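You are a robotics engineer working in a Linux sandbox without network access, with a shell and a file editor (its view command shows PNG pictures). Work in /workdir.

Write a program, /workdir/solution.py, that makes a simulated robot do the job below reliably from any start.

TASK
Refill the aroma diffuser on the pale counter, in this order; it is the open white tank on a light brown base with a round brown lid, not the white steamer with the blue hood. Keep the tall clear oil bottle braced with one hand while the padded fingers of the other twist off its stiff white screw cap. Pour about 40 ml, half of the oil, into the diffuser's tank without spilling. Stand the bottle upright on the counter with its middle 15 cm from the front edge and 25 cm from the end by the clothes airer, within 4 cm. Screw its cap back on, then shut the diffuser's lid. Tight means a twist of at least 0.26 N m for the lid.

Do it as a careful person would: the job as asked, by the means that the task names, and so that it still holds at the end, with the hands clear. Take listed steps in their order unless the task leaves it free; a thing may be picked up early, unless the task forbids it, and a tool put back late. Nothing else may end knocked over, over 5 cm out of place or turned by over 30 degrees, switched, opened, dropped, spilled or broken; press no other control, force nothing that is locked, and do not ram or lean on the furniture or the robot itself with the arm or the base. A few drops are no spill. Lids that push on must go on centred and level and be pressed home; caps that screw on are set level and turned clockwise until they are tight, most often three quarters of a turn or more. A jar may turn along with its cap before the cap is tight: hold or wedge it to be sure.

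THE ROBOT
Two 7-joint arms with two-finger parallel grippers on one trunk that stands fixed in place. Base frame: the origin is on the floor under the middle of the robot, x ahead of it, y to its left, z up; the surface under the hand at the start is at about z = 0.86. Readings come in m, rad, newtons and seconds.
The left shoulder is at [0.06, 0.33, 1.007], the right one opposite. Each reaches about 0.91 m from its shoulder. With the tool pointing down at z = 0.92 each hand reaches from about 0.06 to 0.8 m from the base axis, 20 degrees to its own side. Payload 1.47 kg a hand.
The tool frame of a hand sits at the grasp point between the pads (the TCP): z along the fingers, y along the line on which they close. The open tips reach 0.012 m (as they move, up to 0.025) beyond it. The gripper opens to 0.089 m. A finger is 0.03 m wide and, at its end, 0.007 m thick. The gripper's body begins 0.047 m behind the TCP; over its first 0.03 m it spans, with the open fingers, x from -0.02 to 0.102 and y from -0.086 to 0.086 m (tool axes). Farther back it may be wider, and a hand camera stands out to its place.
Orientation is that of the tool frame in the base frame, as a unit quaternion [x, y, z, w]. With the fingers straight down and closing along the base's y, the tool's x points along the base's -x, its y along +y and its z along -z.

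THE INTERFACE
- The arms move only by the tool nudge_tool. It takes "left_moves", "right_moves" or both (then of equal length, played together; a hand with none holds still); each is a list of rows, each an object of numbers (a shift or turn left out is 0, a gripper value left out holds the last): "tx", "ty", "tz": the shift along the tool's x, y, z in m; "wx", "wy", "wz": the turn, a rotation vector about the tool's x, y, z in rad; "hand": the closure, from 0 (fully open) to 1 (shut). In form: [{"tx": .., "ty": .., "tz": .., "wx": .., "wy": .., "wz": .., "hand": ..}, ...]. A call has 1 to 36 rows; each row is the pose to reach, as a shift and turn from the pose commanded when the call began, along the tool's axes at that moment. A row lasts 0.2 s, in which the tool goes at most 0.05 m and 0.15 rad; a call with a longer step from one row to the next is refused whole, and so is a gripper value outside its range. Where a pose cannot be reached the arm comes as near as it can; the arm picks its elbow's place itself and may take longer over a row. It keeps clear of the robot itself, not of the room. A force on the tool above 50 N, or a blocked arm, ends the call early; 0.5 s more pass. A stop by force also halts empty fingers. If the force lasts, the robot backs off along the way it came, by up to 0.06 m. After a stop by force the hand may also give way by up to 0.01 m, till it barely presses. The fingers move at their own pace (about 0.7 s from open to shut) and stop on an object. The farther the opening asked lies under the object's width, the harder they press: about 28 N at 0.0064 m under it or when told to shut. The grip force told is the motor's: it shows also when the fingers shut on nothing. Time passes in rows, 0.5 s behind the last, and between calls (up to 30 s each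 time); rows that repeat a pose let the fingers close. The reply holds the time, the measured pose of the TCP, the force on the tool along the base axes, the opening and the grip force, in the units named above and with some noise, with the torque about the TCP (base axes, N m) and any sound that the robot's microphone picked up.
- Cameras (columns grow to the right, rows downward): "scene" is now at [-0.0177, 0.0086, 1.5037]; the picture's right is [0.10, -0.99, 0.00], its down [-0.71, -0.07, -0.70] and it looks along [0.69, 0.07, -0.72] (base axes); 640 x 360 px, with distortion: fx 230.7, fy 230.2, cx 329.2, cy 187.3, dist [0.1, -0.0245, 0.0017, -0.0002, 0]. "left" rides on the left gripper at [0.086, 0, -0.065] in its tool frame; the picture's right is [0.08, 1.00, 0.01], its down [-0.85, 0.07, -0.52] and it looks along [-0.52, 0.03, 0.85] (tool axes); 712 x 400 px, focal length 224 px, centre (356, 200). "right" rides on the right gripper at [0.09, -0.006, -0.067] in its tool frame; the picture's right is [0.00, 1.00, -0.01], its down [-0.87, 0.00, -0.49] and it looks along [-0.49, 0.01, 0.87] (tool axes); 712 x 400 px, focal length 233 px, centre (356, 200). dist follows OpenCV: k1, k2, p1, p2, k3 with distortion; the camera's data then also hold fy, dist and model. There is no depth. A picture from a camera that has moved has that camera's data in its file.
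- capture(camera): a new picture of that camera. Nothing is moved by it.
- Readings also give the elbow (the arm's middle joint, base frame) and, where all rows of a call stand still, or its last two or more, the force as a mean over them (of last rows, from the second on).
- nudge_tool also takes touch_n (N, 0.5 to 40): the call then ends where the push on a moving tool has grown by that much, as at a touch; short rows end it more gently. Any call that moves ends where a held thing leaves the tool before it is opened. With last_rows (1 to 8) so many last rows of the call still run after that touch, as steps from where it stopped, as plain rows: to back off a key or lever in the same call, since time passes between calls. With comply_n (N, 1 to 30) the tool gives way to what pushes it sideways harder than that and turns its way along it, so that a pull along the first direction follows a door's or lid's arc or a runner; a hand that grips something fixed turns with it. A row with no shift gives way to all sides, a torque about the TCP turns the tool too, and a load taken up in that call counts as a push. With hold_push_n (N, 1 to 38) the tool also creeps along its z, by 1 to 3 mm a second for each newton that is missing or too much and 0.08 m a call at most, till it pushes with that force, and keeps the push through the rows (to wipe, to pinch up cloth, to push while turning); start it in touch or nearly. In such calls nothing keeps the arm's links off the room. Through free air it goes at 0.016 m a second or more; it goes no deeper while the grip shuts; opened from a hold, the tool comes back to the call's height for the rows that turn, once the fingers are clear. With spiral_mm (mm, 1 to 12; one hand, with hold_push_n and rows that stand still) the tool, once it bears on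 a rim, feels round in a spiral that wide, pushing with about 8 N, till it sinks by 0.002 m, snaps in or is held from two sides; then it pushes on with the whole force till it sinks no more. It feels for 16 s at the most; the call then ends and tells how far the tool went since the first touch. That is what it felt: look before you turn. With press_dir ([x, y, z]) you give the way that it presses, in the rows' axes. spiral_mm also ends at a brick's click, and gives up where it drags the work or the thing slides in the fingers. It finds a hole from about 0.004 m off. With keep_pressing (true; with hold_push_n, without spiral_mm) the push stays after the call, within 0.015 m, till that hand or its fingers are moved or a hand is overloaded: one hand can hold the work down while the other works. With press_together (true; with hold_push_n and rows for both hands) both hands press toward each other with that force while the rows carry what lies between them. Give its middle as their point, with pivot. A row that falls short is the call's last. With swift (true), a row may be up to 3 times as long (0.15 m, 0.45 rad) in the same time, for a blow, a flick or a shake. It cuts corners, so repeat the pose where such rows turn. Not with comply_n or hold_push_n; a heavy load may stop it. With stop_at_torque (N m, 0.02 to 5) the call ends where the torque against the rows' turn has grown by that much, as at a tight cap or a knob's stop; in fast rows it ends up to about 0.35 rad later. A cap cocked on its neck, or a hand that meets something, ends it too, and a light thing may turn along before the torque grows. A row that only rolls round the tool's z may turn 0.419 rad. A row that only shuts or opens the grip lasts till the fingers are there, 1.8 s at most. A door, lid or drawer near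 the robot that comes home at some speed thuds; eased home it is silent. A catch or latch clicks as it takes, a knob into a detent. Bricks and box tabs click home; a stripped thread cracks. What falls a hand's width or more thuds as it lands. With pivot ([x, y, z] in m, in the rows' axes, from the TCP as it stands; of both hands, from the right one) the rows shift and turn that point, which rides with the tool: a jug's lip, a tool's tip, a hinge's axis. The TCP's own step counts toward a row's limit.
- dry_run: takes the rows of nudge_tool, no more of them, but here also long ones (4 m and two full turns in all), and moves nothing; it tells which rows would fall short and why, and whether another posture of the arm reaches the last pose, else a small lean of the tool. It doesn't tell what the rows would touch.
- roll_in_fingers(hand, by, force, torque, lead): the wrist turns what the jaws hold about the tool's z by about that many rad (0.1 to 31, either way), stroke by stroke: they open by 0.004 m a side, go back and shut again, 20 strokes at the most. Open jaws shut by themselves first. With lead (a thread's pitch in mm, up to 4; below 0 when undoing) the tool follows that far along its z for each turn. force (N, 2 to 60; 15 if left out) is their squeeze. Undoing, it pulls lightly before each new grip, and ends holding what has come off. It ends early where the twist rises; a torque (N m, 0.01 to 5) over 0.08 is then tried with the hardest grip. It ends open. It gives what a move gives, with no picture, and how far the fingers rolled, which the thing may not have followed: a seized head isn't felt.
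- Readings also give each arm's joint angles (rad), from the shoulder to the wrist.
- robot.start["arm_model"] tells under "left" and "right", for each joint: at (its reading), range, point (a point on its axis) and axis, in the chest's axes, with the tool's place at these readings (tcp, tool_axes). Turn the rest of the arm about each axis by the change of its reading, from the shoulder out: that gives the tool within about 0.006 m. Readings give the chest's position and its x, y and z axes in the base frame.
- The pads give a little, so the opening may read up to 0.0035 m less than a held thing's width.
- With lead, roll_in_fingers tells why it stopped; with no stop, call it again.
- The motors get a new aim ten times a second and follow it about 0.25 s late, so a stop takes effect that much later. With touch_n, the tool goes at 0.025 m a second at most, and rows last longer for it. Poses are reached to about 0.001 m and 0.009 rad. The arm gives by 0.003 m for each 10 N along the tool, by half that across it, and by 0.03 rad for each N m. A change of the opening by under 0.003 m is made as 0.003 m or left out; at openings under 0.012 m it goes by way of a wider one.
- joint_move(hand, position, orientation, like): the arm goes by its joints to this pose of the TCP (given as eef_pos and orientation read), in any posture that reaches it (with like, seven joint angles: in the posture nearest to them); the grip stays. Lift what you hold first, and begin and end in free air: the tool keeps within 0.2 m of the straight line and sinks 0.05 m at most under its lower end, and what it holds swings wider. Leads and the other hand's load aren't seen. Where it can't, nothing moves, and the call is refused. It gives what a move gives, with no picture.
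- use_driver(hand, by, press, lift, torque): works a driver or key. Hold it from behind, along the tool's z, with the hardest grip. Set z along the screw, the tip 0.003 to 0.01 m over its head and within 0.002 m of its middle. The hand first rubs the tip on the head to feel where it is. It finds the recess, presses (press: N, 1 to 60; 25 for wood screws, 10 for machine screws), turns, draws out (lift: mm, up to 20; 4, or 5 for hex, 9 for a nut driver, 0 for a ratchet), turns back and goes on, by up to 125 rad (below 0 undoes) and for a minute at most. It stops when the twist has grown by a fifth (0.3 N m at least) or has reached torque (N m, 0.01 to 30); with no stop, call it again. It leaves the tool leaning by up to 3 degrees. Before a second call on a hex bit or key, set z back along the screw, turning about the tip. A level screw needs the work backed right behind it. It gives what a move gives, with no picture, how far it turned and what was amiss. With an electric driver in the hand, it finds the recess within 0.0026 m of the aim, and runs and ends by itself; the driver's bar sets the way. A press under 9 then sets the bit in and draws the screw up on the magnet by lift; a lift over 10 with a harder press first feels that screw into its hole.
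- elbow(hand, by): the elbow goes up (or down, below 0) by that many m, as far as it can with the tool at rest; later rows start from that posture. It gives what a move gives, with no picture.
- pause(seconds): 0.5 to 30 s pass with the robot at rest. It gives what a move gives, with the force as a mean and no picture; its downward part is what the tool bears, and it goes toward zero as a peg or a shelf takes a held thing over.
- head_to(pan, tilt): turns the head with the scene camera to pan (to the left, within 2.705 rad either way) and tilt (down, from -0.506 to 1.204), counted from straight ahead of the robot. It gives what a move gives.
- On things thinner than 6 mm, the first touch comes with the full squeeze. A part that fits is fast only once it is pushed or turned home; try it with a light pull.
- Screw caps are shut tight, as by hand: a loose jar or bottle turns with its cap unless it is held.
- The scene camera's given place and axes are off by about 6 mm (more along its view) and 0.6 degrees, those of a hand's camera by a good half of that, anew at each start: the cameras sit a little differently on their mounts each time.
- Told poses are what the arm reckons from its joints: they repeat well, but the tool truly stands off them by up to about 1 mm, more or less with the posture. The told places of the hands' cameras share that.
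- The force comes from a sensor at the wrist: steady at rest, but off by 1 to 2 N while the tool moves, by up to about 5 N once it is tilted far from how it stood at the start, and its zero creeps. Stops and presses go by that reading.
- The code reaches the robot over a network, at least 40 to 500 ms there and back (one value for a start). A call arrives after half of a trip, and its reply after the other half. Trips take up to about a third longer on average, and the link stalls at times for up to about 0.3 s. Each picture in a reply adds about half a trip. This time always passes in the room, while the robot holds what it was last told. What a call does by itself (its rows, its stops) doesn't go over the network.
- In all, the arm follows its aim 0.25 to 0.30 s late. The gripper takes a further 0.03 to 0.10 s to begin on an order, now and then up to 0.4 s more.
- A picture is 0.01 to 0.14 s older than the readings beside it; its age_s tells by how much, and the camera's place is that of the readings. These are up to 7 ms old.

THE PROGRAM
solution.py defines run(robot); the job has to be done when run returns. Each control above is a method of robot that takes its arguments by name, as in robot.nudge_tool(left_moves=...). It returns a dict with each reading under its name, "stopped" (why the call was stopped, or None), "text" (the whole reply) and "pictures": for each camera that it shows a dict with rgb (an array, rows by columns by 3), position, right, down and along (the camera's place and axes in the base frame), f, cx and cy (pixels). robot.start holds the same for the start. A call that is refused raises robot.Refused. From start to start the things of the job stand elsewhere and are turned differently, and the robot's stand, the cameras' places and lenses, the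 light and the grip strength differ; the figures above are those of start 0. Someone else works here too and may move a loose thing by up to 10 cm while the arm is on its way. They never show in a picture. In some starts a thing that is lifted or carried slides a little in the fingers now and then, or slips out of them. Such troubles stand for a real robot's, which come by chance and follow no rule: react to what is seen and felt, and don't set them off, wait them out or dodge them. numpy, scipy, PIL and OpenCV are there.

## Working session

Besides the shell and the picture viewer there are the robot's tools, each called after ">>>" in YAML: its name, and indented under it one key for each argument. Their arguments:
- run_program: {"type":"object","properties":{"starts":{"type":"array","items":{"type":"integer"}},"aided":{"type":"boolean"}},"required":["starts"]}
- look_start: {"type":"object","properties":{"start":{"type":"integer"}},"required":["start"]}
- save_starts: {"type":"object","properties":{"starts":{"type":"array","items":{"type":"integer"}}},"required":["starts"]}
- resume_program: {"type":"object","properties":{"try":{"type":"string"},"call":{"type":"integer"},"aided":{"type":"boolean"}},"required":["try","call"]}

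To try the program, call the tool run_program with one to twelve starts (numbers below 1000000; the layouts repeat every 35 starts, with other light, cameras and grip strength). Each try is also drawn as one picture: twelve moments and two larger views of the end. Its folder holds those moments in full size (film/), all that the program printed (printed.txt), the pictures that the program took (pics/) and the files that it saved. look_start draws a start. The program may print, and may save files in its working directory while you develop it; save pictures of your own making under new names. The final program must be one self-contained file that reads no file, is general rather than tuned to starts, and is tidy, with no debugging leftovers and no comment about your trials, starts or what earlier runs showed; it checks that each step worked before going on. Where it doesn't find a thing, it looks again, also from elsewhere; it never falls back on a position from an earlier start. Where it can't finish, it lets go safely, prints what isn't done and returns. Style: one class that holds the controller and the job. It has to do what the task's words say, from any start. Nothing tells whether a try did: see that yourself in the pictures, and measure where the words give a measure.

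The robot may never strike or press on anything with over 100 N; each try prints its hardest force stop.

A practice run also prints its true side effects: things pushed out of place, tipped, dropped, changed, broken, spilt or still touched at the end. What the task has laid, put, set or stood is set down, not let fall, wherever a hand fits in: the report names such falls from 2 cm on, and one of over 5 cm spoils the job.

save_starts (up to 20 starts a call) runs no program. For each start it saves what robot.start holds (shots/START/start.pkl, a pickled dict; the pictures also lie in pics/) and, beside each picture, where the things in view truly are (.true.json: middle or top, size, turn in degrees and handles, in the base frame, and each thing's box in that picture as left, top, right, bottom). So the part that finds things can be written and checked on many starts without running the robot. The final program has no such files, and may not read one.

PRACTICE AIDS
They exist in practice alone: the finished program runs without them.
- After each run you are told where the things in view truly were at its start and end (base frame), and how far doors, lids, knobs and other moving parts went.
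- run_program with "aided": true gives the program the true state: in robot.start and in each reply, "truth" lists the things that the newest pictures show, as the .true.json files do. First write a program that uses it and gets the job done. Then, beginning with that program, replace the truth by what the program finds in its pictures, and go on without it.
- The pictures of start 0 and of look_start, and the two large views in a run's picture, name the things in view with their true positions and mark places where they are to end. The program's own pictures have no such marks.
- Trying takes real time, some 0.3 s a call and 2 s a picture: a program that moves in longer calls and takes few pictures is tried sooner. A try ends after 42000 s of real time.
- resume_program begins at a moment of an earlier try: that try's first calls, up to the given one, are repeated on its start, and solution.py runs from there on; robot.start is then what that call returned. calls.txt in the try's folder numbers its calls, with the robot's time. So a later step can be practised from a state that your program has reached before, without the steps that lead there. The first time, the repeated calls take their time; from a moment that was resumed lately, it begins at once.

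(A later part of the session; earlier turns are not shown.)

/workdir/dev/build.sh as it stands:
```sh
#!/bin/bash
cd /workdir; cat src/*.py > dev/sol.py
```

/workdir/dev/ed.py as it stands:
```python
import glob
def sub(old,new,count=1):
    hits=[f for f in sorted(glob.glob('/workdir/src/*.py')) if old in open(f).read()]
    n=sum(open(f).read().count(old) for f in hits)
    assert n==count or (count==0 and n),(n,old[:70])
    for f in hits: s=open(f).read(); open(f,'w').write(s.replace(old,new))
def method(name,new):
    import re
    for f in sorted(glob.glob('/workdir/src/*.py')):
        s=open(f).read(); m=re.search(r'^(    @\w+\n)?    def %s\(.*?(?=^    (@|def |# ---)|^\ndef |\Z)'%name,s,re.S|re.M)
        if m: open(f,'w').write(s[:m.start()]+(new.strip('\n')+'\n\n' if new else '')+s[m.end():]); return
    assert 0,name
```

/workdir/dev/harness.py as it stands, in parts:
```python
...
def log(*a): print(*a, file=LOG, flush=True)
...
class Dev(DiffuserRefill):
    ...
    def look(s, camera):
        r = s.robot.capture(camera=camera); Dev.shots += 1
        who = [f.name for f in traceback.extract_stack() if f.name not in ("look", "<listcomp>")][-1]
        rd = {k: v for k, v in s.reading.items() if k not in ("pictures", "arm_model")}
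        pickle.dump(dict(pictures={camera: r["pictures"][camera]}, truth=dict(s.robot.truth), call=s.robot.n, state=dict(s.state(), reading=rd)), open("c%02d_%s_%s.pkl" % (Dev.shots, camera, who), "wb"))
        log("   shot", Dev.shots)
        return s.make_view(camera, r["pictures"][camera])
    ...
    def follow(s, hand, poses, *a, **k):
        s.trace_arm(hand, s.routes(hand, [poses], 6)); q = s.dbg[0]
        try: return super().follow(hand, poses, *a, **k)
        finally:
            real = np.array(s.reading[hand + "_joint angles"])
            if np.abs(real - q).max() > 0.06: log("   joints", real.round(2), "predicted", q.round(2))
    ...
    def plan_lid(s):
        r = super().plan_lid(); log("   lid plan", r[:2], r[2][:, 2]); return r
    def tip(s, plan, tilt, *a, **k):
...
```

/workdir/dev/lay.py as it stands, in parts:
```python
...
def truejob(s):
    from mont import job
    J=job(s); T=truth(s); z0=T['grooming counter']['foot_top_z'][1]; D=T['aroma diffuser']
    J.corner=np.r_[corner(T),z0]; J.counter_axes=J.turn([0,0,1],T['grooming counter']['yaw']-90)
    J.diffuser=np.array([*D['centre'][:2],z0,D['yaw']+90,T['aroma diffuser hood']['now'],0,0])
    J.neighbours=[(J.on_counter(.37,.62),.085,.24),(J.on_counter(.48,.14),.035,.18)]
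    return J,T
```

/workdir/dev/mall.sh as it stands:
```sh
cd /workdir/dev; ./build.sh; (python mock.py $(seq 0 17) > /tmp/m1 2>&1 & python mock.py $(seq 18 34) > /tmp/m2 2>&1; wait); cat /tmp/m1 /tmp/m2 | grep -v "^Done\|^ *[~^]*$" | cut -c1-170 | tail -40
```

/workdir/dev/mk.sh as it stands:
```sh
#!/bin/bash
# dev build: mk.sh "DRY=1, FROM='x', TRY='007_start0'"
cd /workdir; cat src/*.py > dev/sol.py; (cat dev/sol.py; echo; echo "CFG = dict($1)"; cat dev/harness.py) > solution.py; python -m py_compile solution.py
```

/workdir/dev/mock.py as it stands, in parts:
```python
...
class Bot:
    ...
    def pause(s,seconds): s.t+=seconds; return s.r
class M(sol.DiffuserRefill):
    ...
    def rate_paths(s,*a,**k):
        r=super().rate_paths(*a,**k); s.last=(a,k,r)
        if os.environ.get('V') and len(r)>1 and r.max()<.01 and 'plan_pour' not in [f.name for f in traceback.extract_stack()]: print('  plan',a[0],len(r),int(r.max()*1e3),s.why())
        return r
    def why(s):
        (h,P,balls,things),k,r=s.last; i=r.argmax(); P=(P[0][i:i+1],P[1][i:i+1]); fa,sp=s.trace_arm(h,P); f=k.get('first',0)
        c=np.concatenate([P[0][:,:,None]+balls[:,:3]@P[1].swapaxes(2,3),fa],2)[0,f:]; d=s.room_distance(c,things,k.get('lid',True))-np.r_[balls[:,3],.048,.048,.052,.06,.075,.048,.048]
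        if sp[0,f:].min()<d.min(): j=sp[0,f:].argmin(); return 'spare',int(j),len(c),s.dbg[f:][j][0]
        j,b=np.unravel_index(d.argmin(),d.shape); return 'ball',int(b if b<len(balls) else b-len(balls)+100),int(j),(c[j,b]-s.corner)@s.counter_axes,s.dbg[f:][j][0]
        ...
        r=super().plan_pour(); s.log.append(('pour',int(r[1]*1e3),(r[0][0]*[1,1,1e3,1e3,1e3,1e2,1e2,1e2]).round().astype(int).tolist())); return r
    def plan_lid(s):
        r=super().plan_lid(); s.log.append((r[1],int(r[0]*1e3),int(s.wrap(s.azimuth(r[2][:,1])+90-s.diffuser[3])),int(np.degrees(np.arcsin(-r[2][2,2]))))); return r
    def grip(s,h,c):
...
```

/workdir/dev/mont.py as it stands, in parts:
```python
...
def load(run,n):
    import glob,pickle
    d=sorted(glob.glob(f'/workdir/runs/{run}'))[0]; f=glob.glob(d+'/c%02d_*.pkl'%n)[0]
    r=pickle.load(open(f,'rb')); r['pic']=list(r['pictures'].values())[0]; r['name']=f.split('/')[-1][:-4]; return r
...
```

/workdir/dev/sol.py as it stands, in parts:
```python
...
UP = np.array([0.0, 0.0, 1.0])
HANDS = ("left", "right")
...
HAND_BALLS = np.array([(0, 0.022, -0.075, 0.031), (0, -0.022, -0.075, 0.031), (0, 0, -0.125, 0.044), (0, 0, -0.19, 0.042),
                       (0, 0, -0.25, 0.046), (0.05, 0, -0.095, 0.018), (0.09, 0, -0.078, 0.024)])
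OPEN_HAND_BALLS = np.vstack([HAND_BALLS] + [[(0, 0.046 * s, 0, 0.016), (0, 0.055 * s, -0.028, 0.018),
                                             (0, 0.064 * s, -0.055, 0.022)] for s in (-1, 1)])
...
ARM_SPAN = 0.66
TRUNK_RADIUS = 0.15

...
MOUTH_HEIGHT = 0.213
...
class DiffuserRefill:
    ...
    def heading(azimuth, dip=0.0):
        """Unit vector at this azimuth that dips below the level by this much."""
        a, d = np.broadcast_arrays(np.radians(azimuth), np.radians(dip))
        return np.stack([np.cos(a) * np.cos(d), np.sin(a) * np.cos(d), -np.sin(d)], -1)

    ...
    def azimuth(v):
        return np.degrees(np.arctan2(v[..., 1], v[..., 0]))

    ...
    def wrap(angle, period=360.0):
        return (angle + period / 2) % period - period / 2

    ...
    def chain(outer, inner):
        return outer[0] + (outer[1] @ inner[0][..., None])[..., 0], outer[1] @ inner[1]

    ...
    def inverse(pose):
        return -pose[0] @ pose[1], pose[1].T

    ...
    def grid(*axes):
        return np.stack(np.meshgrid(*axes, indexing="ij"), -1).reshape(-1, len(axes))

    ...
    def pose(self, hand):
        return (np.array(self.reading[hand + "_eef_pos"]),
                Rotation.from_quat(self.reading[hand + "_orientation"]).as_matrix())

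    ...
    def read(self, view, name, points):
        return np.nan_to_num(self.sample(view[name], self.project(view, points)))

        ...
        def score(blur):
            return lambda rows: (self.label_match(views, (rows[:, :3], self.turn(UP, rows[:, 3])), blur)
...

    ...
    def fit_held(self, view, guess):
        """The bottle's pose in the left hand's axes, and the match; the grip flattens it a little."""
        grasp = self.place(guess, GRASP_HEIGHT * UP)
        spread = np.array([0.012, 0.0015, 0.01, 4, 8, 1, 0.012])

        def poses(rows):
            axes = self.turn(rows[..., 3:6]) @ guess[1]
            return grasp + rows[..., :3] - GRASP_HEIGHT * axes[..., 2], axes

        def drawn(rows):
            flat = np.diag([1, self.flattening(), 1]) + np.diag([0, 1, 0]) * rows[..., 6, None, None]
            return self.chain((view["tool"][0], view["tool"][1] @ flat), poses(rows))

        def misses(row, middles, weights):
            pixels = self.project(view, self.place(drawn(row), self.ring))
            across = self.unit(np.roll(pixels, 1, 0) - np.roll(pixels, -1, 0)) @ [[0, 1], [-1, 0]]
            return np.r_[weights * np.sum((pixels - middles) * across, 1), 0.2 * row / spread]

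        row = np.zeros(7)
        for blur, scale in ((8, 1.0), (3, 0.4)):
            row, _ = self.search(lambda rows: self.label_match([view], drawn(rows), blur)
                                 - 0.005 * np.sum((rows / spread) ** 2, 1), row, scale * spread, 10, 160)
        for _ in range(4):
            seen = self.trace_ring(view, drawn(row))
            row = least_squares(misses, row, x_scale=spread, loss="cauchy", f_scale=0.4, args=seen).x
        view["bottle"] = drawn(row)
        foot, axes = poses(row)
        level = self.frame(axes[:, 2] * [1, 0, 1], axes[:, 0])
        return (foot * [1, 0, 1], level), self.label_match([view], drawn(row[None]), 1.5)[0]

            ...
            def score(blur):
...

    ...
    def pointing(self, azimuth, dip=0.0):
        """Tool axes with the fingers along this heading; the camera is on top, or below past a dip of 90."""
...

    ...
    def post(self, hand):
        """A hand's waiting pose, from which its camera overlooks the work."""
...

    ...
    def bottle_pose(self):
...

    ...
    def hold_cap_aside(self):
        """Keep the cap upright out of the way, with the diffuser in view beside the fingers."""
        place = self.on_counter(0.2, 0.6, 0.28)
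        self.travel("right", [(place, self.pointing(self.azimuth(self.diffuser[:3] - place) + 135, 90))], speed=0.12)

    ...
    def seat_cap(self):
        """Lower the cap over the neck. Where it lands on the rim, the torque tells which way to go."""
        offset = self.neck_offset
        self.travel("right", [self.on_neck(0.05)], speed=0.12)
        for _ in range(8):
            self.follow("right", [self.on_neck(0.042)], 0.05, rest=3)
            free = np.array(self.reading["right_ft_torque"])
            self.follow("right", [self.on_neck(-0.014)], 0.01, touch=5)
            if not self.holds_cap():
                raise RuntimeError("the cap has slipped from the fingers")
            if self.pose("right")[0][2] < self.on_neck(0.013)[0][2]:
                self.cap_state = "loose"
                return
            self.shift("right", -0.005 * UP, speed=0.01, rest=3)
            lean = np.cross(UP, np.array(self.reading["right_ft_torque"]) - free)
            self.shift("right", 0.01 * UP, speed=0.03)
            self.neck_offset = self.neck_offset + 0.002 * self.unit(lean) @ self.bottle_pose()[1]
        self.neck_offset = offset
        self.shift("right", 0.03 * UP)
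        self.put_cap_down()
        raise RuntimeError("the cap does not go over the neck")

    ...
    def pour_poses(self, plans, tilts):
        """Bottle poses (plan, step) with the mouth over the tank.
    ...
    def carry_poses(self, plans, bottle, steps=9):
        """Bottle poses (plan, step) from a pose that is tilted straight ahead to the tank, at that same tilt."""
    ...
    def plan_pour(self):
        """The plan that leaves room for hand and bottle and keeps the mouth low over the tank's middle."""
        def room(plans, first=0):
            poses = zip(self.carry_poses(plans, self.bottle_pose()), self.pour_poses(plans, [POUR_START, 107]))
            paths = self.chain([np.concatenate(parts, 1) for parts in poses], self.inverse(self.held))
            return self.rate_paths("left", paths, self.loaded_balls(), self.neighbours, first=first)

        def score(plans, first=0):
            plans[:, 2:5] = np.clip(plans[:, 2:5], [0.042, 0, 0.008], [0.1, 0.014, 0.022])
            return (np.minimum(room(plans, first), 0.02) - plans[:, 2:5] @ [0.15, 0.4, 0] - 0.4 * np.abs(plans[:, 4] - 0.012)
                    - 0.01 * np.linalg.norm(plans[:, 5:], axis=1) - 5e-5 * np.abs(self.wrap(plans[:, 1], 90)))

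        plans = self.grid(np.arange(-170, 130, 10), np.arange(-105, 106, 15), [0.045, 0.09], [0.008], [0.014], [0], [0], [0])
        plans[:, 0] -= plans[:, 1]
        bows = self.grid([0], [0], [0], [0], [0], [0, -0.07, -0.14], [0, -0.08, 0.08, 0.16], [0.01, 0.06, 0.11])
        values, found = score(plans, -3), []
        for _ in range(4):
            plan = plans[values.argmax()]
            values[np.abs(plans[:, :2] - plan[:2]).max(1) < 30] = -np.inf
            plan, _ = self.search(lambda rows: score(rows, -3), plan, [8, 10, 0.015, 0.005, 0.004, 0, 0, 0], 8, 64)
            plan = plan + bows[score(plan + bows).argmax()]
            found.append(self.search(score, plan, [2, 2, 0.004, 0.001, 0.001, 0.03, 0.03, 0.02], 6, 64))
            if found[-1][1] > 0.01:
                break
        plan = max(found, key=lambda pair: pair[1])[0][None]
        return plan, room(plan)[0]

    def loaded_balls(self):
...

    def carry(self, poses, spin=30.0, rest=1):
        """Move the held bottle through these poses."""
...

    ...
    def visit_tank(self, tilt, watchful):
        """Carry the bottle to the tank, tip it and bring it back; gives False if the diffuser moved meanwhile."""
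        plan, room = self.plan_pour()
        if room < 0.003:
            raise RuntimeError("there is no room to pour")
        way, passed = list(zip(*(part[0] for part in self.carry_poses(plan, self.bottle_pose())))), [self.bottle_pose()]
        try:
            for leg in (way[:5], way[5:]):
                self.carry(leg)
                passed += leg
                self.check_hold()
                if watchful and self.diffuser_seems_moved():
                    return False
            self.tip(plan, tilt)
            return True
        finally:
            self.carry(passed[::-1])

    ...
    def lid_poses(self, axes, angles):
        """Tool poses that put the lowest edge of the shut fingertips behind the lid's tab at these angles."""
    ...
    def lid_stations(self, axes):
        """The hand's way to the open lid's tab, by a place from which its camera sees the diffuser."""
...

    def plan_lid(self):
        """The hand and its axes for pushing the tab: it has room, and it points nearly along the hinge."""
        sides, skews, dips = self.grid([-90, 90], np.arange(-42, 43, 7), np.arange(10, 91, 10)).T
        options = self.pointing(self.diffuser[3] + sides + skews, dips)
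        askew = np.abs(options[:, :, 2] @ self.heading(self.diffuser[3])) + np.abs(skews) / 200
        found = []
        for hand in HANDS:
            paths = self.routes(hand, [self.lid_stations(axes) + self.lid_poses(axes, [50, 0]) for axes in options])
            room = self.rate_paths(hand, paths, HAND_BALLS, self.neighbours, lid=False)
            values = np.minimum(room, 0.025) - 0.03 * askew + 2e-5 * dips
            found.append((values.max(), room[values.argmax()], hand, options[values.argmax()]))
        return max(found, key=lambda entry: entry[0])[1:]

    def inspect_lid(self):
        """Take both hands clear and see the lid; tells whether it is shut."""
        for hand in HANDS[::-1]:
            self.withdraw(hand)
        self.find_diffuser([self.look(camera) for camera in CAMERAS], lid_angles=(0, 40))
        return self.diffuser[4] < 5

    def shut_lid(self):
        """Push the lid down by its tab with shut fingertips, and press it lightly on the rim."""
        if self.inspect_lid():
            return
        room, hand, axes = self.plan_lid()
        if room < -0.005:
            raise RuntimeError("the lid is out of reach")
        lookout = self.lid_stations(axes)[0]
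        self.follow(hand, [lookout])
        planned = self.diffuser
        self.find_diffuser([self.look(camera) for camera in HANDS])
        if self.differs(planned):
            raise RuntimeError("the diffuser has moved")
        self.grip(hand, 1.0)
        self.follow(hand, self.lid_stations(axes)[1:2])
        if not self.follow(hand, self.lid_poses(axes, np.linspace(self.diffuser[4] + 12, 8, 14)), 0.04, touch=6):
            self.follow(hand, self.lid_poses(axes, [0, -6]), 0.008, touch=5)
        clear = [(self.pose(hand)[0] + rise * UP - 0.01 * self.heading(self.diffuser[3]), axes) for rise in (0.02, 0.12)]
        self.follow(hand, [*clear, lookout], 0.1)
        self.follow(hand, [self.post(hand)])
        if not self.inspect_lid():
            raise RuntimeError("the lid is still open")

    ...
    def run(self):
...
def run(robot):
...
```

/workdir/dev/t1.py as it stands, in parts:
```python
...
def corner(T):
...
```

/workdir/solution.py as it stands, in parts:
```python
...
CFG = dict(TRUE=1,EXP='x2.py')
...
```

```bash
cd /workdir/dev && python - <<'E'
from ed import *
sub('TRUNK_RADIUS = 0.15','TRUNK_RADIUS = 0.06')
method('travel','''
    def ways(self, hand, targets, rises=(0, 0.06, 0.12)):
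        """Paths (path, step) to each of some pointing poses, the target of each path, and the cost of its detour.

        They swing round either way, may arch upward, and may point the fingers down while they swing.
        """
        def aims(axes):
            return self.azimuth(axes[..., 1]) + 90, np.degrees(np.arctan2(-axes[..., 2, 2], axes[..., 2, 0]))

        start, axes = self.pose(hand)
        choice, long_way, rise, steep = self.grid(range(len(targets)), [0, 1], rises, [0, 1]).T[..., None]
        ends, end_axes = (np.array(part)[choice.astype(int)] for part in zip(*targets))
        (azimuth, dip), (end_azimuth, end_dip) = aims(axes), aims(end_axes)
        swing = self.wrap(end_azimuth - azimuth)
        swing -= long_way * np.copysign(360, swing)
        shares = np.arange(1, 13) / 12
        middle = np.minimum(4 * np.minimum(shares, 1 - shares), 1)
        dips = dip + (end_dip - dip) * shares
        positions = start + (ends - start) * shares[:, None] + (rise * middle)[..., None] * UP
        axes = self.pointing(azimuth + swing * np.clip(shares + steep * (shares - 0.5), 0, 1),
                             dips + steep * middle * (90 - dips))
        return (positions, axes), choice[:, 0].astype(int), (0.001 * steep + 2e-5 * np.abs(swing) + 0.02 * rise)[:, 0]

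    def travel(self, hand, targets, **options):
        """Take a hand to the first of some pointing poses that has room, by a way that has room too."""
        balls, things = OPEN_HAND_BALLS, list(self.neighbours)
        if self.held and hand == "left":
            balls = self.loaded_balls()
        elif self.held:
            foot = self.bottle_pose()[0]
            things.append((foot, 0.045, foot[2] - self.corner[2] + MOUTH_HEIGHT))
        paths, choice, detour = self.ways(hand, targets)
        room = self.rate_paths(hand, paths, balls, things)
        best = np.argmax(np.minimum(room, 0.02) - 0.001 * choice - detour)
        if room[best] < -0.01:
            raise RuntimeError(f"the {hand} hand has no room to move")
        self.follow(hand, list(zip(paths[0][best], paths[1][best])), **options)
''')
method('plan_lid','''
    def plan_lid(self):
        """The room, the hand and its way to the lid: it should point nearly along the hinge to push the tab."""
        sides, skews, dips = self.grid([-90, 90], np.arange(-42, 43, 7), np.arange(10, 91, 10)).T
        options = self.pointing(self.diffuser[3] + sides + skews, dips)
        askew = np.abs(options[:, :, 2] @ self.heading(self.diffuser[3])) + np.abs(skews) / 200
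        pushes = [self.lid_stations(axes) + self.lid_poses(axes, [75, 50, 25, 0]) for axes in options]
        found = []
        for hand in HANDS:
            ways, choice, detour = self.ways(hand, [push[0] for push in pushes], rises=(0.03,))
            paths = [np.concatenate([ways[part], np.array([[pose[part] for pose in push] for push in pushes])[choice]], 1)
                     for part in (0, 1)]
            room = np.minimum(self.rate_paths(hand, ways, OPEN_HAND_BALLS, self.neighbours),
                              self.rate_paths(hand, paths, HAND_BALLS, self.neighbours, lid=False))
            values = np.minimum(room, 0.025) - (0.03 * askew - 2e-5 * dips)[choice] - detour
            best = values.argmax()
            found.append((values[best], room[best], hand, list(zip(ways[0][best], ways[1][best]))))
        return max(found, key=lambda entry: entry[0])[1:]
''')
sub('''        room, hand, axes = self.plan_lid()''','''        room, hand, way = self.plan_lid()''')
sub('''        lookout = self.lid_stations(axes)[0]
        self.follow(hand, [lookout])
        planned = self.diffuser
''','''        self.follow(hand, way)
        planned, axes = self.diffuser, way[-1][1]
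''')
sub('''        self.follow(hand, [*clear, lookout], 0.1)
        self.follow(hand, [self.post(hand)])
''','''        self.follow(hand, [*clear, way[-1]], 0.1)
        self.follow(hand, [*way[::-1], self.post(hand)])
''')
s=open('mock.py').read(); s=s.replace("r[2][:,1]","r[2][-1][1][:,1]").replace("-r[2][2,2]","-r[2][-1][1][2,2]"); open('mock.py','w').write(s)
s=open('harness.py').read(); s=s.replace("r[2][:, 2]","r[2][-1][1][:, 2]"); open('harness.py','w').write(s)
E
time bash mall.sh
```

```text
0 222 [59, 18, 36, 21, 4, 42, 4] [('reset',[0.0,-0.0],43),('pour',21,[-13,-90,42,0,12,0,0,0]),('right',25,90,40)]
1 202 [59, 19, 59, 14, 4, 59, 4] [('pour',22,[-1,-90,42,0,12,0,0,0]),('left',20,-48,50)]
2 202 [59, 18, 17, 20, 4, 24, 4] [('pour',20,[-13,-90,45,0,12,0,0,0]),('left',9,-90,10)]
4 227 [59, 18, 47, 21, 4, 54, 4] [('reset',[-4.0,-0.0],-35),('pour',22,[-21,-90,42,0,12,0,0,0]),('left',35,90,59)]
5 220 [59, 18, 59, 20, 4, 59, 4] [('reset',[-4.0,0.0],15),('pour',20,[-21,-90,45,0,12,0,0,0]),('left',28,-55,50)]
6 202 [59, 18, 59, 21, 4, 59, 4] [('pour',22,[-11,-90,42,0,12,0,0,0]),('left',18,90,50)]
7 222 [59, 18, 59, 14, 4, 42, 4] [('reset',[0.0,0.0],-38),('pour',15,[10,-52,100,0,12,0,0,0]),('right',17,-132,59)]
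8 224 [59, 18, 59, 21, 4, 59, 4] [('reset',[-0.0,0.0],-39),('pour',21,[36,-19,42,0,12,0,0,0]),('right',17,-90,40)]
9 193 [59, 18, 59, 19, 4, 52, -11785] [('pour',21,[-16,-70,42,0,12,0,0,0]),('right',25,89,50),'therighthanddidnotgetwhereitshould']
10 61 [59, 15, 59] ['therighthandhasnoroomtomove']
11 201 [59, 18, 59, 21, 4, 59, 4] [('pour',21,[3,0,42,0,12,0,0,0]),('right',28,-97,59)]
12 223 [59, 11, 0, 21, 4, 7, 4] [('reset',[-0.0,-0.0],-33),('pour',21,[0,-90,42,0,12,0,0,0]),('left',34,-83,20)]
13 222 [59, 19, 40, 20, 4, 46, 4] [('reset',[-0.0,0.0],38),('pour',20,[-37,-90,45,0,12,0,0,0]),('right',23,69,40)]
14 236 [59, 19, 59, 21, 4, 28, 4] [('reset',[-8.0,-4.0],0),('pour',21,[-30,-90,42,0,12,0,0,0]),('right',21,90,50)]
15 221 [59, 19, 59, 18, 4, 59, 4] [('reset',[-0.0,-0.0],21),('pour',21,[-13,-90,42,0,12,0,0,0]),('right',26,90,59)]
16 202 [59, 18, 22, 21, 4, 28, 4] [('pour',21,[-2,-90,42,0,12,0,0,0]),('left',17,-76,10)]
17 222 [59, 18, 49, 21, 4, 28, 4] [('reset',[-0.0,-0.0],18),('pour',22,[-9,-90,42,0,12,0,0,0]),('right',29,76,29)]
18 74 [59, 13, 59, 15] [('pour',2,[-113,42,52,0,8,1,-7,12]),'thereisnoroomtopour']
19 201 [59, 18, 59, 21, 4, 59, 4] [('pour',21,[-11,-90,42,0,12,0,0,0]),('right',29,76,39)]
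20 202 [59, 18, 59, 16, 4, 59, 4] [('pour',22,[-18,-90,42,0,12,0,0,0]),('right',56,90,59)]
21 224 [59, 18, 27, 21, 4, 33, 4] [('reset',[-0.0,-0.0],35),('pour',20,[48,-16,43,0,12,0,1,-2]),('right',29,-90,50)]
22 201 [59, 18, 59, 20, 4, 59, 4] [('pour',20,[-14,-90,45,0,12,0,0,0]),('left',6,-76,29)]
24 203 [59, 16, 49, 17, 4, 56, 4] [('pour',20,[19,-89,43,0,12,0,0,0]),('left',25,-97,49)]
26 203 [59, 18, 59, 21, 4, 59, 4] [('pour',22,[13,-90,42,0,12,0,0,0]),('right',30,90,30)]
27 221 [31, 18, 59, 20, 4, 59, 4] [('reset',[-0.0,0.0],21),('pour',20,[-9,-90,45,0,12,0,0,0]),('left',29,-48,40)]
28 203 [59, 18, 0, 21, 4, 6, 4] [('pour',22,[11,-90,42,0,12,0,0,0]),('right',24,90,50)]
29 204 [59, 19, 59, 21, 4, 59, 4] [('pour',20,[40,-11,42,0,12,0,0,0]),('right',32,-90,40)]
30 203 [59, 18, 59, 19, 4, 59, 4] [('pour',20,[-4,-54,92,0,12,0,1,0]),('right',22,-125,39)]
31 201 [59, 19, 59, 20, 4, 59, 4] [('pour',20,[-11,-90,42,0,12,0,0,0]),('right',37,90,50)]
32 202 [59, 18, 59, 19, 4, 59, 4] [('pour',19,[-8,-90,44,0,12,0,0,0]),('left',27,-62,29)]
33 197 [59, 18, 20, 6, 4, 27, 2] [('pour',21,[-48,0,42,0,12,0,2,3]),('left',38,90,59)]
34 199 [59, 18, 59, 17, 4, 55, -5] [('pour',17,[-46,35,100,0,12,0,0,1]),('left',0,125,20)]
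real	0m53.919s
user	1m40.530s
sys	0m1.200s
```

```bash
cd /workdir/dev && cat > t13.py <<'E'
from mock import *
class N(M):
    def follow(s,h,P,*a,**k):
        try: return super().follow(h,P,*a,**k)
        finally:
            if h==sys.argv[2]: print([f.name for f in traceback.extract_stack() if f.filename.endswith('sol.py')][1:],np.array(s.reading[h+'_joint angles']))
n=int(sys.argv[1]); K,T=truejob(n); b=Bot(K.robot.start); J=b.J=N(b); J.log=[]; b.nb=list(K.neighbours)
for k in('corner','counter_axes','diffuser','neighbours'): setattr(J,k,getattr(K,k))
J.bot=np.array(T['diffuser oil bottle']['centre'])-[0,0,.1065],T['diffuser oil bottle']['yaw']
print(J.corner,np.array(J.reading[sys.argv[2]+'_joint angles']))
try: J.run()
except RuntimeError as e: print(e)
E
python t13.py 10 right; python t13.py 9 right | tail -9; python -c "
import pickle;print(pickle.load(open('/workdir/shots/0/start.pkl','rb'))['arm_model']['right']['range'])"; V=1 python mock.py 12 28 34| cut -c1-150 | grep -v "left 12"
```

```text
[0.24 0.35 0.86] [ 0.72 -0.22  0.    1.24 -0.    2.13 -2.43]
[] [ 0.24 -0.49 -0.51  2.27  0.99  1.31 -1.75]
['unscrew_cap', 'grip_at_neck', 'travel'] [ 0.68  0.21 -0.15  1.36  0.03  1.58 -1.9 ]
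['unscrew_cap', 'grip_at_neck'] [ 0.69  0.18 -0.15  1.54  0.03  1.42 -1.9 ]
['unscrew_cap', 'lift_cap', 'shift'] [ 0.69  0.2  -0.15  1.4   0.03  1.54 -1.9 ]
the right hand has no room to move
['screw_cap_on', 'seat_cap'] [ 0.76  0.36  0.32  1.38 -0.11  1.42 -1.36]
['shut_lid', 'inspect_lid', 'withdraw', 'shift'] [ 0.81  0.45  0.32  1.01 -0.14  1.71 -1.36]
['shut_lid', 'inspect_lid', 'withdraw', 'travel'] [ 0.13 -0.72 -0.34  2.45  1.    1.26 -1.66]
['shut_lid'] [-0.22  0.47  1.06  1.23 -0.97  1.24  0.99]
['shut_lid'] [-0.17  0.58  1.01  1.18 -1.05  1.19  0.98]
['shut_lid'] [ 0.21  0.89  0.84  0.97 -1.26  1.18  1.19]
['shut_lid'] [ 0.19  0.91  0.83  1.03 -1.29  1.13  1.24]
['shut_lid'] [ 2.85  2.06  0.58 -0.05 -1.51  2.02 -2.83]
the right hand did not get where it should
[[-3.05433, 3.05433], [-2.02458, 2.05949], [-3.05433, 3.05433], [-0.05236, 3.15905], [-3.05433, 3.05433], [-1.65806, 3.10669], [-3.05433, 3.05433]]
  plan left 5 -57 ('ball', 9, 7, array([ 0.4 , -0.28,  0.08]), array([-0.26,  0.92,  0.23,  1.33,  0.97,  2.  , -2.31]))
  plan right 12 0 ('spare', 11, 12, array([ 0.72, -0.12, -0.33,  1.66, -0.04,  1.6 , -3.05]))
Done; about 40 ml of oil are left in the bottle.
12 223 [59, 11, 0, 21, 4, 7, 4] [('reset',[-0.0,-0.0],-33),('pour',21,[0,-90,42,0,12,0,0,0]),('left',34,-83,20)]
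  plan right 12 0 ('spare', 11, 12, array([ 0.55, -0.33, -0.38,  1.85, -0.12,  1.6 , -3.05]))
Done; about 40 ml of oil are left in the bottle.
28 203 [59, 18, 0, 21, 4, 6, 4] [('pour',22,[11,-90,42,0,12,0,0,0]),('right',24,90,50)]
  plan left 936 0 ('ball', 105, 14, array([ 0.17, -0.28,  0.26]), array([-0.5 ,  0.61,  1.41,  1.85,  1.06, -0.5 , -1.53]))
  plan right 936 -62 ('ball', 101, 18, array([ 0.36, -0.55,  0.18]), array([ 0.38,  1.38, -0.68,  0.36,  2.1 ,  1.05, -1.58]))
    shut_lid left -5 ('ball', 3, 22, array([ 0.44, -0.19,  0.2 ]), array([-0.25,  0.99,  1.04,  1.32,  1.07, -0.23, -1.85]))
    shut_lid left -4 ('ball', 3, 0, array([ 0.44, -0.19,  0.2 ]), array([-0.22,  0.96,  0.98,  1.31,  1.09, -0.19, -1.82]))
Done; about 40 ml of oil are left in the bottle.
34 199 [59, 18, 59, 17, 4, 55, -5] [('pour',17,[-46,35,100,0,12,0,0,1]),('left',0,125,20)]
```

```bash
cd /workdir/dev && python - <<'E'
from ed import *
sub('''        self.travel("right", [(place, self.pointing(self.azimuth(self.diffuser[:3] - place) + 135, 90))], speed=0.12)''','''        azimuths = self.azimuth(self.diffuser[:3] - place) + np.array([135, 125, 115, 100])
        self.travel("right", [(place, axes) for axes in self.pointing(azimuths, 90)], speed=0.12)''')
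sub('''        if not self.follow(hand, self.lid_poses(axes, np.linspace(self.diffuser[4] + 12, 8, 14)), 0.04, touch=6):''','''        arc = self.lid_poses(axes, np.linspace(self.diffuser[4] + 12, 8, 14))
        if not self.follow(hand, arc, 0.04, touch=6):''')
sub('''        clear = [(self.pose(hand)[0] + rise * UP - 0.01 * self.heading(self.diffuser[3]), axes) for rise in (0.02, 0.12)]
        self.follow(hand, [*clear, way[-1]], 0.1)
''','''        reached = np.argmin([np.linalg.norm(position - self.pose(hand)[0]) for position, _ in arc])
        self.follow(hand, [(position + 0.015 * UP, axes) for position, _ in arc[reached::-1]] + way[-1:], 0.1)
''')
E
./build.sh; python lay.py | grep "^18 \|^7 \|^30 \|^34 \|^33 "; cat > t14.py <<'E'
from mock import *
class N(M):
    def plan_pour(s):
        plans = s.grid(np.arange(-170, 130, 10), np.arange(-135, 136, 15), [0.045,.07, 0.1], [0.012], [0.014], [0], [0], [0]); plans[:, 0] -= plans[:, 1]
        poses = zip(s.carry_poses(plans, s.bottle_pose()), s.pour_poses(plans, [92, 107]))
        paths = s.chain([np.concatenate(parts, 1) for parts in poses], s.inverse(s.held))
        r=s.rate_paths("left", paths, s.loaded_balls(), s.neighbours, first=-3)
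        print((s.diffuser[:3]-s.corner)@s.counter_axes,s.diffuser[3:5],s.corner)
        for i in np.argsort(-r)[:14]:
            s.rate_paths("left",(paths[0][i:i+1],paths[1][i:i+1]),s.loaded_balls(),s.neighbours,first=-3); print(plans[i,:3],int(r[i]*1e3),s.why())
        raise RuntimeError
n=int(sys.argv[1]); K,T=truejob(n); b=Bot(K.robot.start); J=b.J=N(b); J.log=[]; b.nb=list(K.neighbours)
for k in('corner','counter_axes','diffuser','neighbours'): setattr(J,k,getattr(K,k))
J.bot=np.array(T['diffuser oil bottle']['centre'])-[0,0,.1065],T['diffuser oil bottle']['yaw']
try: J.run()
except RuntimeError as e: print(e)
E
python t14.py 18 | cut -c1-150
```

```text
7 [ 0.737 -0.095] L 0.80 R 0.72 H 119 bot [ 0.531 -0.103] R 0.52 -50 sep 0.21
18 [ 0.689 -0.016] L 0.72 R 0.70 H 161 bot [ 0.51  -0.036] R 0.54 -51 sep 0.18
30 [ 0.728 -0.211] L 0.86 R 0.68 H 89 bot [ 0.447 -0.173] R 0.42 -106 sep 0.28
33 [0.631 0.002] L 0.66 R 0.66 H -141 bot [ 0.475 -0.099] R 0.47 -76 sep 0.19
34 [0.783 0.047] L 0.78 R 0.82 H -158 bot [ 0.483 -0.016] R 0.53 -63 sep 0.31
[ 0.45 -0.4   0.  ] [161.   88.4] [0.23 0.38 0.87]
[-75.   45.    0.1] 4 ('ball', 16, 1, array([ 0.44, -0.33,  0.22]), array([ 0.32,  0.16,  0.12,  1.71, -0.59,  0.86, -0.59]))
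[-75.   75.    0.1] 4 ('ball', 16, 1, array([ 0.44, -0.33,  0.22]), array([-1.4 , -0.28,  1.72,  2.01, -1.3 ,  0.43,  0.19]))
[-110.    60.     0.1] 1 ('ball', 13, 0, array([ 0.54, -0.19,  0.2 ]), array([ 0.24,  0.36, -0.04,  1.63,  0.94,  0.4 , -2.3 ]))
[-110.     60.      0.07] 0 ('ball', 13, 0, array([ 0.54, -0.19,  0.17]), array([ 0.22,  0.38, -0.  ,  1.66,  1.03,  0.35, -2.4 ]))
[-70.   30.    0.1] -2 ('ball', 16, 1, array([ 0.43, -0.33,  0.22]), array([ 0.4 ,  0.27,  0.03,  1.44, -0.32,  1.19, -0.71]))
[-70.   60.    0.1] -2 ('ball', 16, 1, array([ 0.43, -0.33,  0.22]), array([-0.1 ,  0.1 ,  0.62,  1.87, -1.08,  0.84, -0.11]))
[-110.   120.     0.1] -2 ('ball', 6, 1, array([ 0.42, -0.31,  0.19]), array([ 0.7 ,  1.02, -0.73,  1.64,  0.14, -1.32, -1.04]))
[ 30.  -60.    0.1] -4 ('ball', 16, 1, array([ 0.39, -0.45,  0.22]), array([ 0.47,  0.12,  0.24,  1.92,  1.73,  0.32, -0.3 ]))
[ 30.  -30.    0.1] -4 ('ball', 16, 1, array([ 0.39, -0.45,  0.22]), array([0.34, 0.21, 0.35, 1.7 , 0.32, 0.65, 0.99]))
[-75.    15.     0.04] -4 ('ball', 16, 2, array([ 0.44, -0.33,  0.18]), array([ 0.5 ,  0.86, -0.19,  0.49, -0.18,  1.87, -1.  ]))
[-75.    45.     0.07] -5 ('ball', 6, 2, array([ 0.4 , -0.37,  0.26]), array([ 0.42,  0.28,  0.12,  1.5 , -0.74,  1.16, -0.64]))
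[-110.     30.      0.04] -5 ('ball', 9, 0, array([ 0.57, -0.22,  0.23]), array([ 0.2 ,  0.68, -0.13,  1.05,  0.5 ,  1.13, -1.9 ]))
[-110.     30.      0.07] -5 ('ball', 9, 0, array([ 0.57, -0.22,  0.25]), array([ 0.19,  0.69, -0.13,  0.96,  0.5 ,  1.2 , -1.87]))
[-65.   45.    0.1] -7 ('ball', 16, 1, array([ 0.43, -0.33,  0.22]), array([ 0.2 ,  0.16,  0.34,  1.69, -0.7 ,  1.04, -0.34]))
```

```bash
cd /workdir/dev && sed -i 's/for i in np.argsort(-r)\[:14\]:/for i in np.where((plans[:,0]>-112)\&(plans[:,0]<-85)\&(plans[:,1]>-20)\&(plans[:,1]<80)\&(plans[:,2]<.05))[0]:/' t14.py; python t14.py 18 | cut -c1-150
```

```text
[ 0.45 -0.4   0.  ] [161.   88.4] [0.23 0.38 0.87]
[-105.    -15.      0.04] -1220 ('spare', 2, 3, array([ 0.3 ,  0.96,  0.08,  0.43, -0.14,  1.95, -1.47]))
[-95.   -15.     0.04] -1316 ('spare', 2, 3, array([ 0.25,  0.88, -0.07,  0.58,  0.14,  1.97, -1.41]))
[-110.      0.      0.04] -1008 ('spare', 2, 3, array([ 0.34,  0.87, -0.14,  0.59,  0.04,  1.73, -1.65]))
[-100.      0.      0.04] -822 ('spare', 2, 3, array([ 0.36,  0.89, -0.2 ,  0.53,  0.07,  1.81, -1.49]))
[-90.     0.     0.04] -601 ('spare', 2, 3, array([ 0.38,  0.99, -0.22,  0.32,  0.06,  1.96, -1.3 ]))
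[-105.     15.      0.04] -184 ('spare', 2, 3, array([ 0.42,  1.09, -0.33,  0.15,  0.01,  1.77, -1.57]))
[-95.    15.     0.04] -88 ('spare', 2, 3, array([ 0.51,  0.87, -0.34,  0.54, -0.05,  1.68, -1.39]))
[-110.     30.      0.04] -5 ('ball', 9, 0, array([ 0.57, -0.22,  0.23]), array([ 0.2 ,  0.68, -0.13,  1.05,  0.5 ,  1.13, -1.9 ]))
[-100.     30.      0.04] -35 ('ball', 13, 0, array([ 0.5 , -0.18,  0.14]), array([ 0.26,  0.47, -0.14,  1.4 ,  0.46,  0.93, -1.76]))
[-90.    30.     0.04] -43 ('ball', 13, 0, array([ 0.46, -0.17,  0.14]), array([ 0.3 ,  0.31, -0.14,  1.65,  0.37,  0.78, -1.54]))
[-105.     45.      0.04] -19 ('ball', 13, 0, array([ 0.52, -0.18,  0.14]), array([ 0.25,  0.4 , -0.09,  1.6 ,  0.65,  0.58, -2.  ]))
[-95.    45.     0.04] -45 ('ball', 13, 0, array([ 0.48, -0.17,  0.14]), array([ 0.3 ,  0.27, -0.09,  1.83,  0.5 ,  0.4 , -1.73]))
[-110.     60.      0.04] -14 ('ball', 0, 0, array([ 0.46, -0.19,  0.18]), array([ 0.2 ,  0.41,  0.03,  1.67,  1.11,  0.32, -2.49]))
[-100.     60.      0.04] -36 ('spare', 1, 3, array([ 0.94,  0.35, -0.67,  1.92,  0.37,  0.03, -1.72]))
[-90.    60.     0.04] -249 ('spare', 1, 3, array([ 1.25,  0.31, -1.02,  2.04, -0.06,  0.01, -1.13]))
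[-105.     75.      0.04] -1270 ('spare', 1, 3, array([ 0.92,  0.47, -0.64,  1.65,  2.29,  0.06, -3.05]))
[-95.    75.     0.04] -45 ('ball', 13, 0, array([ 0.48, -0.17,  0.14]), array([-0.03,  0.35,  0.36,  2.13,  0.25, -0.54, -1.53]))
```

```bash
cd /workdir/dev && python - <<'E'
from ed import *
sub('''        for _ in range(4):
            plan = plans[values.argmax()]
            values[np.abs(plans[:, :2] - plan[:2]).max(1) < 30] = -np.inf''','''        for _ in range(8):
            plan = plans[values.argmax()]
            values[np.abs(plans[:, :2] - plan[:2]).max(1) < 20] = -np.inf''')
sub('[2, 2, 0.004, 0.001, 0.001, 0.03, 0.03, 0.02], 6, 64)','[2, 3, 0.004, 0.002, 0.002, 0.03, 0.03, 0.02], 8, 64)')
sub('if room < 0.003:\n            raise RuntimeError("there is no room to pour")','if room < -0.005:\n            raise RuntimeError("there is no room to pour")')
E
./build.sh; cat > t15.py <<'E'
from mock import *
class N(M):
    def search(s,score,*a,**k):
        r=super().search(score,*a,**k); score(r[0][None]); print((r[0]*[1,1,1e3,1e3,1e3,1e2,1e2,1e2]).round().astype(int),int(r[1]*1e3),int(s.last[2][0]*1e3),s.why()[:4]); return r
    def tip(s,*a): raise RuntimeError
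n=int(sys.argv[1]); K,T=truejob(n); b=Bot(K.robot.start); J=b.J=N(b); J.log=[]; b.nb=list(K.neighbours)
for k in('corner','counter_axes','diffuser','neighbours'): setattr(J,k,getattr(K,k))
J.bot=np.array(T['diffuser oil bottle']['centre'])-[0,0,.1065],T['diffuser oil bottle']['yaw']
try: J.run()
except RuntimeError as e: print(e)
E
time python t15.py 18
```

```text
[-113   43   53    0    8    0    0    0] -9 2 ('ball', 0, 0, array([ 0.48, -0.19,  0.21]))
[-113   43   53    0    8    4   -6   12] -10 2 ('ball', 12, 8, array([ 0.45, -0.19,  0.17]))
[-77  17  42  14  12   0   0   0] -13 0 ('ball', 13, 0, array([ 0.41, -0.18,  0.14]))
[-77  15  42  14  12   2   7   5] -14 0 ('ball', 16, 10, array([ 0.45, -0.33,  0.18]))
[-78  22 100   0  20   0   0   0] -14 4 ('ball', 16, 1, array([ 0.43, -0.31,  0.22]))
[-78  22 100   0  20   0   0   1] -14 5 ('ball', 13, 8, array([ 0.4 , -0.17,  0.2 ]))
[-113   43   54    0    8    0    0    0] -9 2 ('ball', 12, 0, array([ 0.45, -0.19,  0.17]))
[-113   43   54    0    9    3   -6   10] -10 2 ('ball', 12, 8, array([ 0.45, -0.19,  0.17]))
[ 37 -14  43   0  15   0   0   0] -21 -13 ('ball', 10, 0, array([ 0.31, -0.55,  0.17]))
[ 37 -13  42   0  13   0   0   0] -21 -14 ('ball', 12, 8, array([ 0.3 , -0.56,  0.22]))
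[ 37 -76 100   0  21   0   0   0] -16 2 ('ball', 17, 1, array([ 0.4 , -0.44,  0.22]))
[ 37 -77 100   0  21   0   0   0] -16 2 ('ball', 17, 9, array([ 0.4 , -0.44,  0.22]))
[-77  78 100   1  22   0   0   0] -14 5 ('ball', 17, 1, array([ 0.44, -0.34,  0.22]))
[-78  78 100   0  21   0   0   1] -13 5 ('ball', 16, 9, array([ 0.43, -0.31,  0.22]))
[-110  111   44    8   12    0    0    0] -15 -4 ('ball', 1, 0, array([ 0.45, -0.19,  0.16]))
[-111  107   46    1   11  -21    0    6] -16 -5 ('ball', 1, 8, array([ 0.45, -0.19,  0.16]))

real	0m4.581s
user	0m4.740s
sys	0m0.044s
```

```bash
cd /workdir/dev && python - <<'E'
s=open('harness.py').read()
s=s.replace('''    def plan_pour(s):''','''    def carry(s, poses, spin=30.0, rest=1):
        if rest < 5 or not CFG.get("FLOW"): return super().carry(poses, spin, rest)
        super().carry(poses, spin, 0); t = s.robot.t; s.look("right"); s.look("scene")
        s.reading = s.robot.pause(seconds=max(.5, rest * .2 - .7 - (s.robot.t - t)))
    def plan_pour(s):''')
open('harness.py','w').write(s)
E
./mk.sh "FLOW=1"; cat > lg.sh <<'E'
# brief of runs: lg.sh 011
for d in /workdir/runs/$1*; do echo "-- ${d##*/} $(grep -c 'seat_cap nudge_tool \[[0-9]*, 5\]' $d/log.txt) seats; gauge $(grep '  gauge' $d/log.txt | awk '{printf "%.0f ",$2}'); tip $(grep '  tip' $d/log.txt | awk '{printf "%.1f ",$2}'); rolls $(grep -o 'rolled: [-0-9.]*' $d/log.txt | awk '{printf "%.1f ",$2}'); $(grep -c ALARM $d/log.txt) alarms; $(tail -1 $d/printed.txt)"; grep "TROUBLE\|Error" $d/log.txt | cut -c1-170; done
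E
```

```text
(no output)
```

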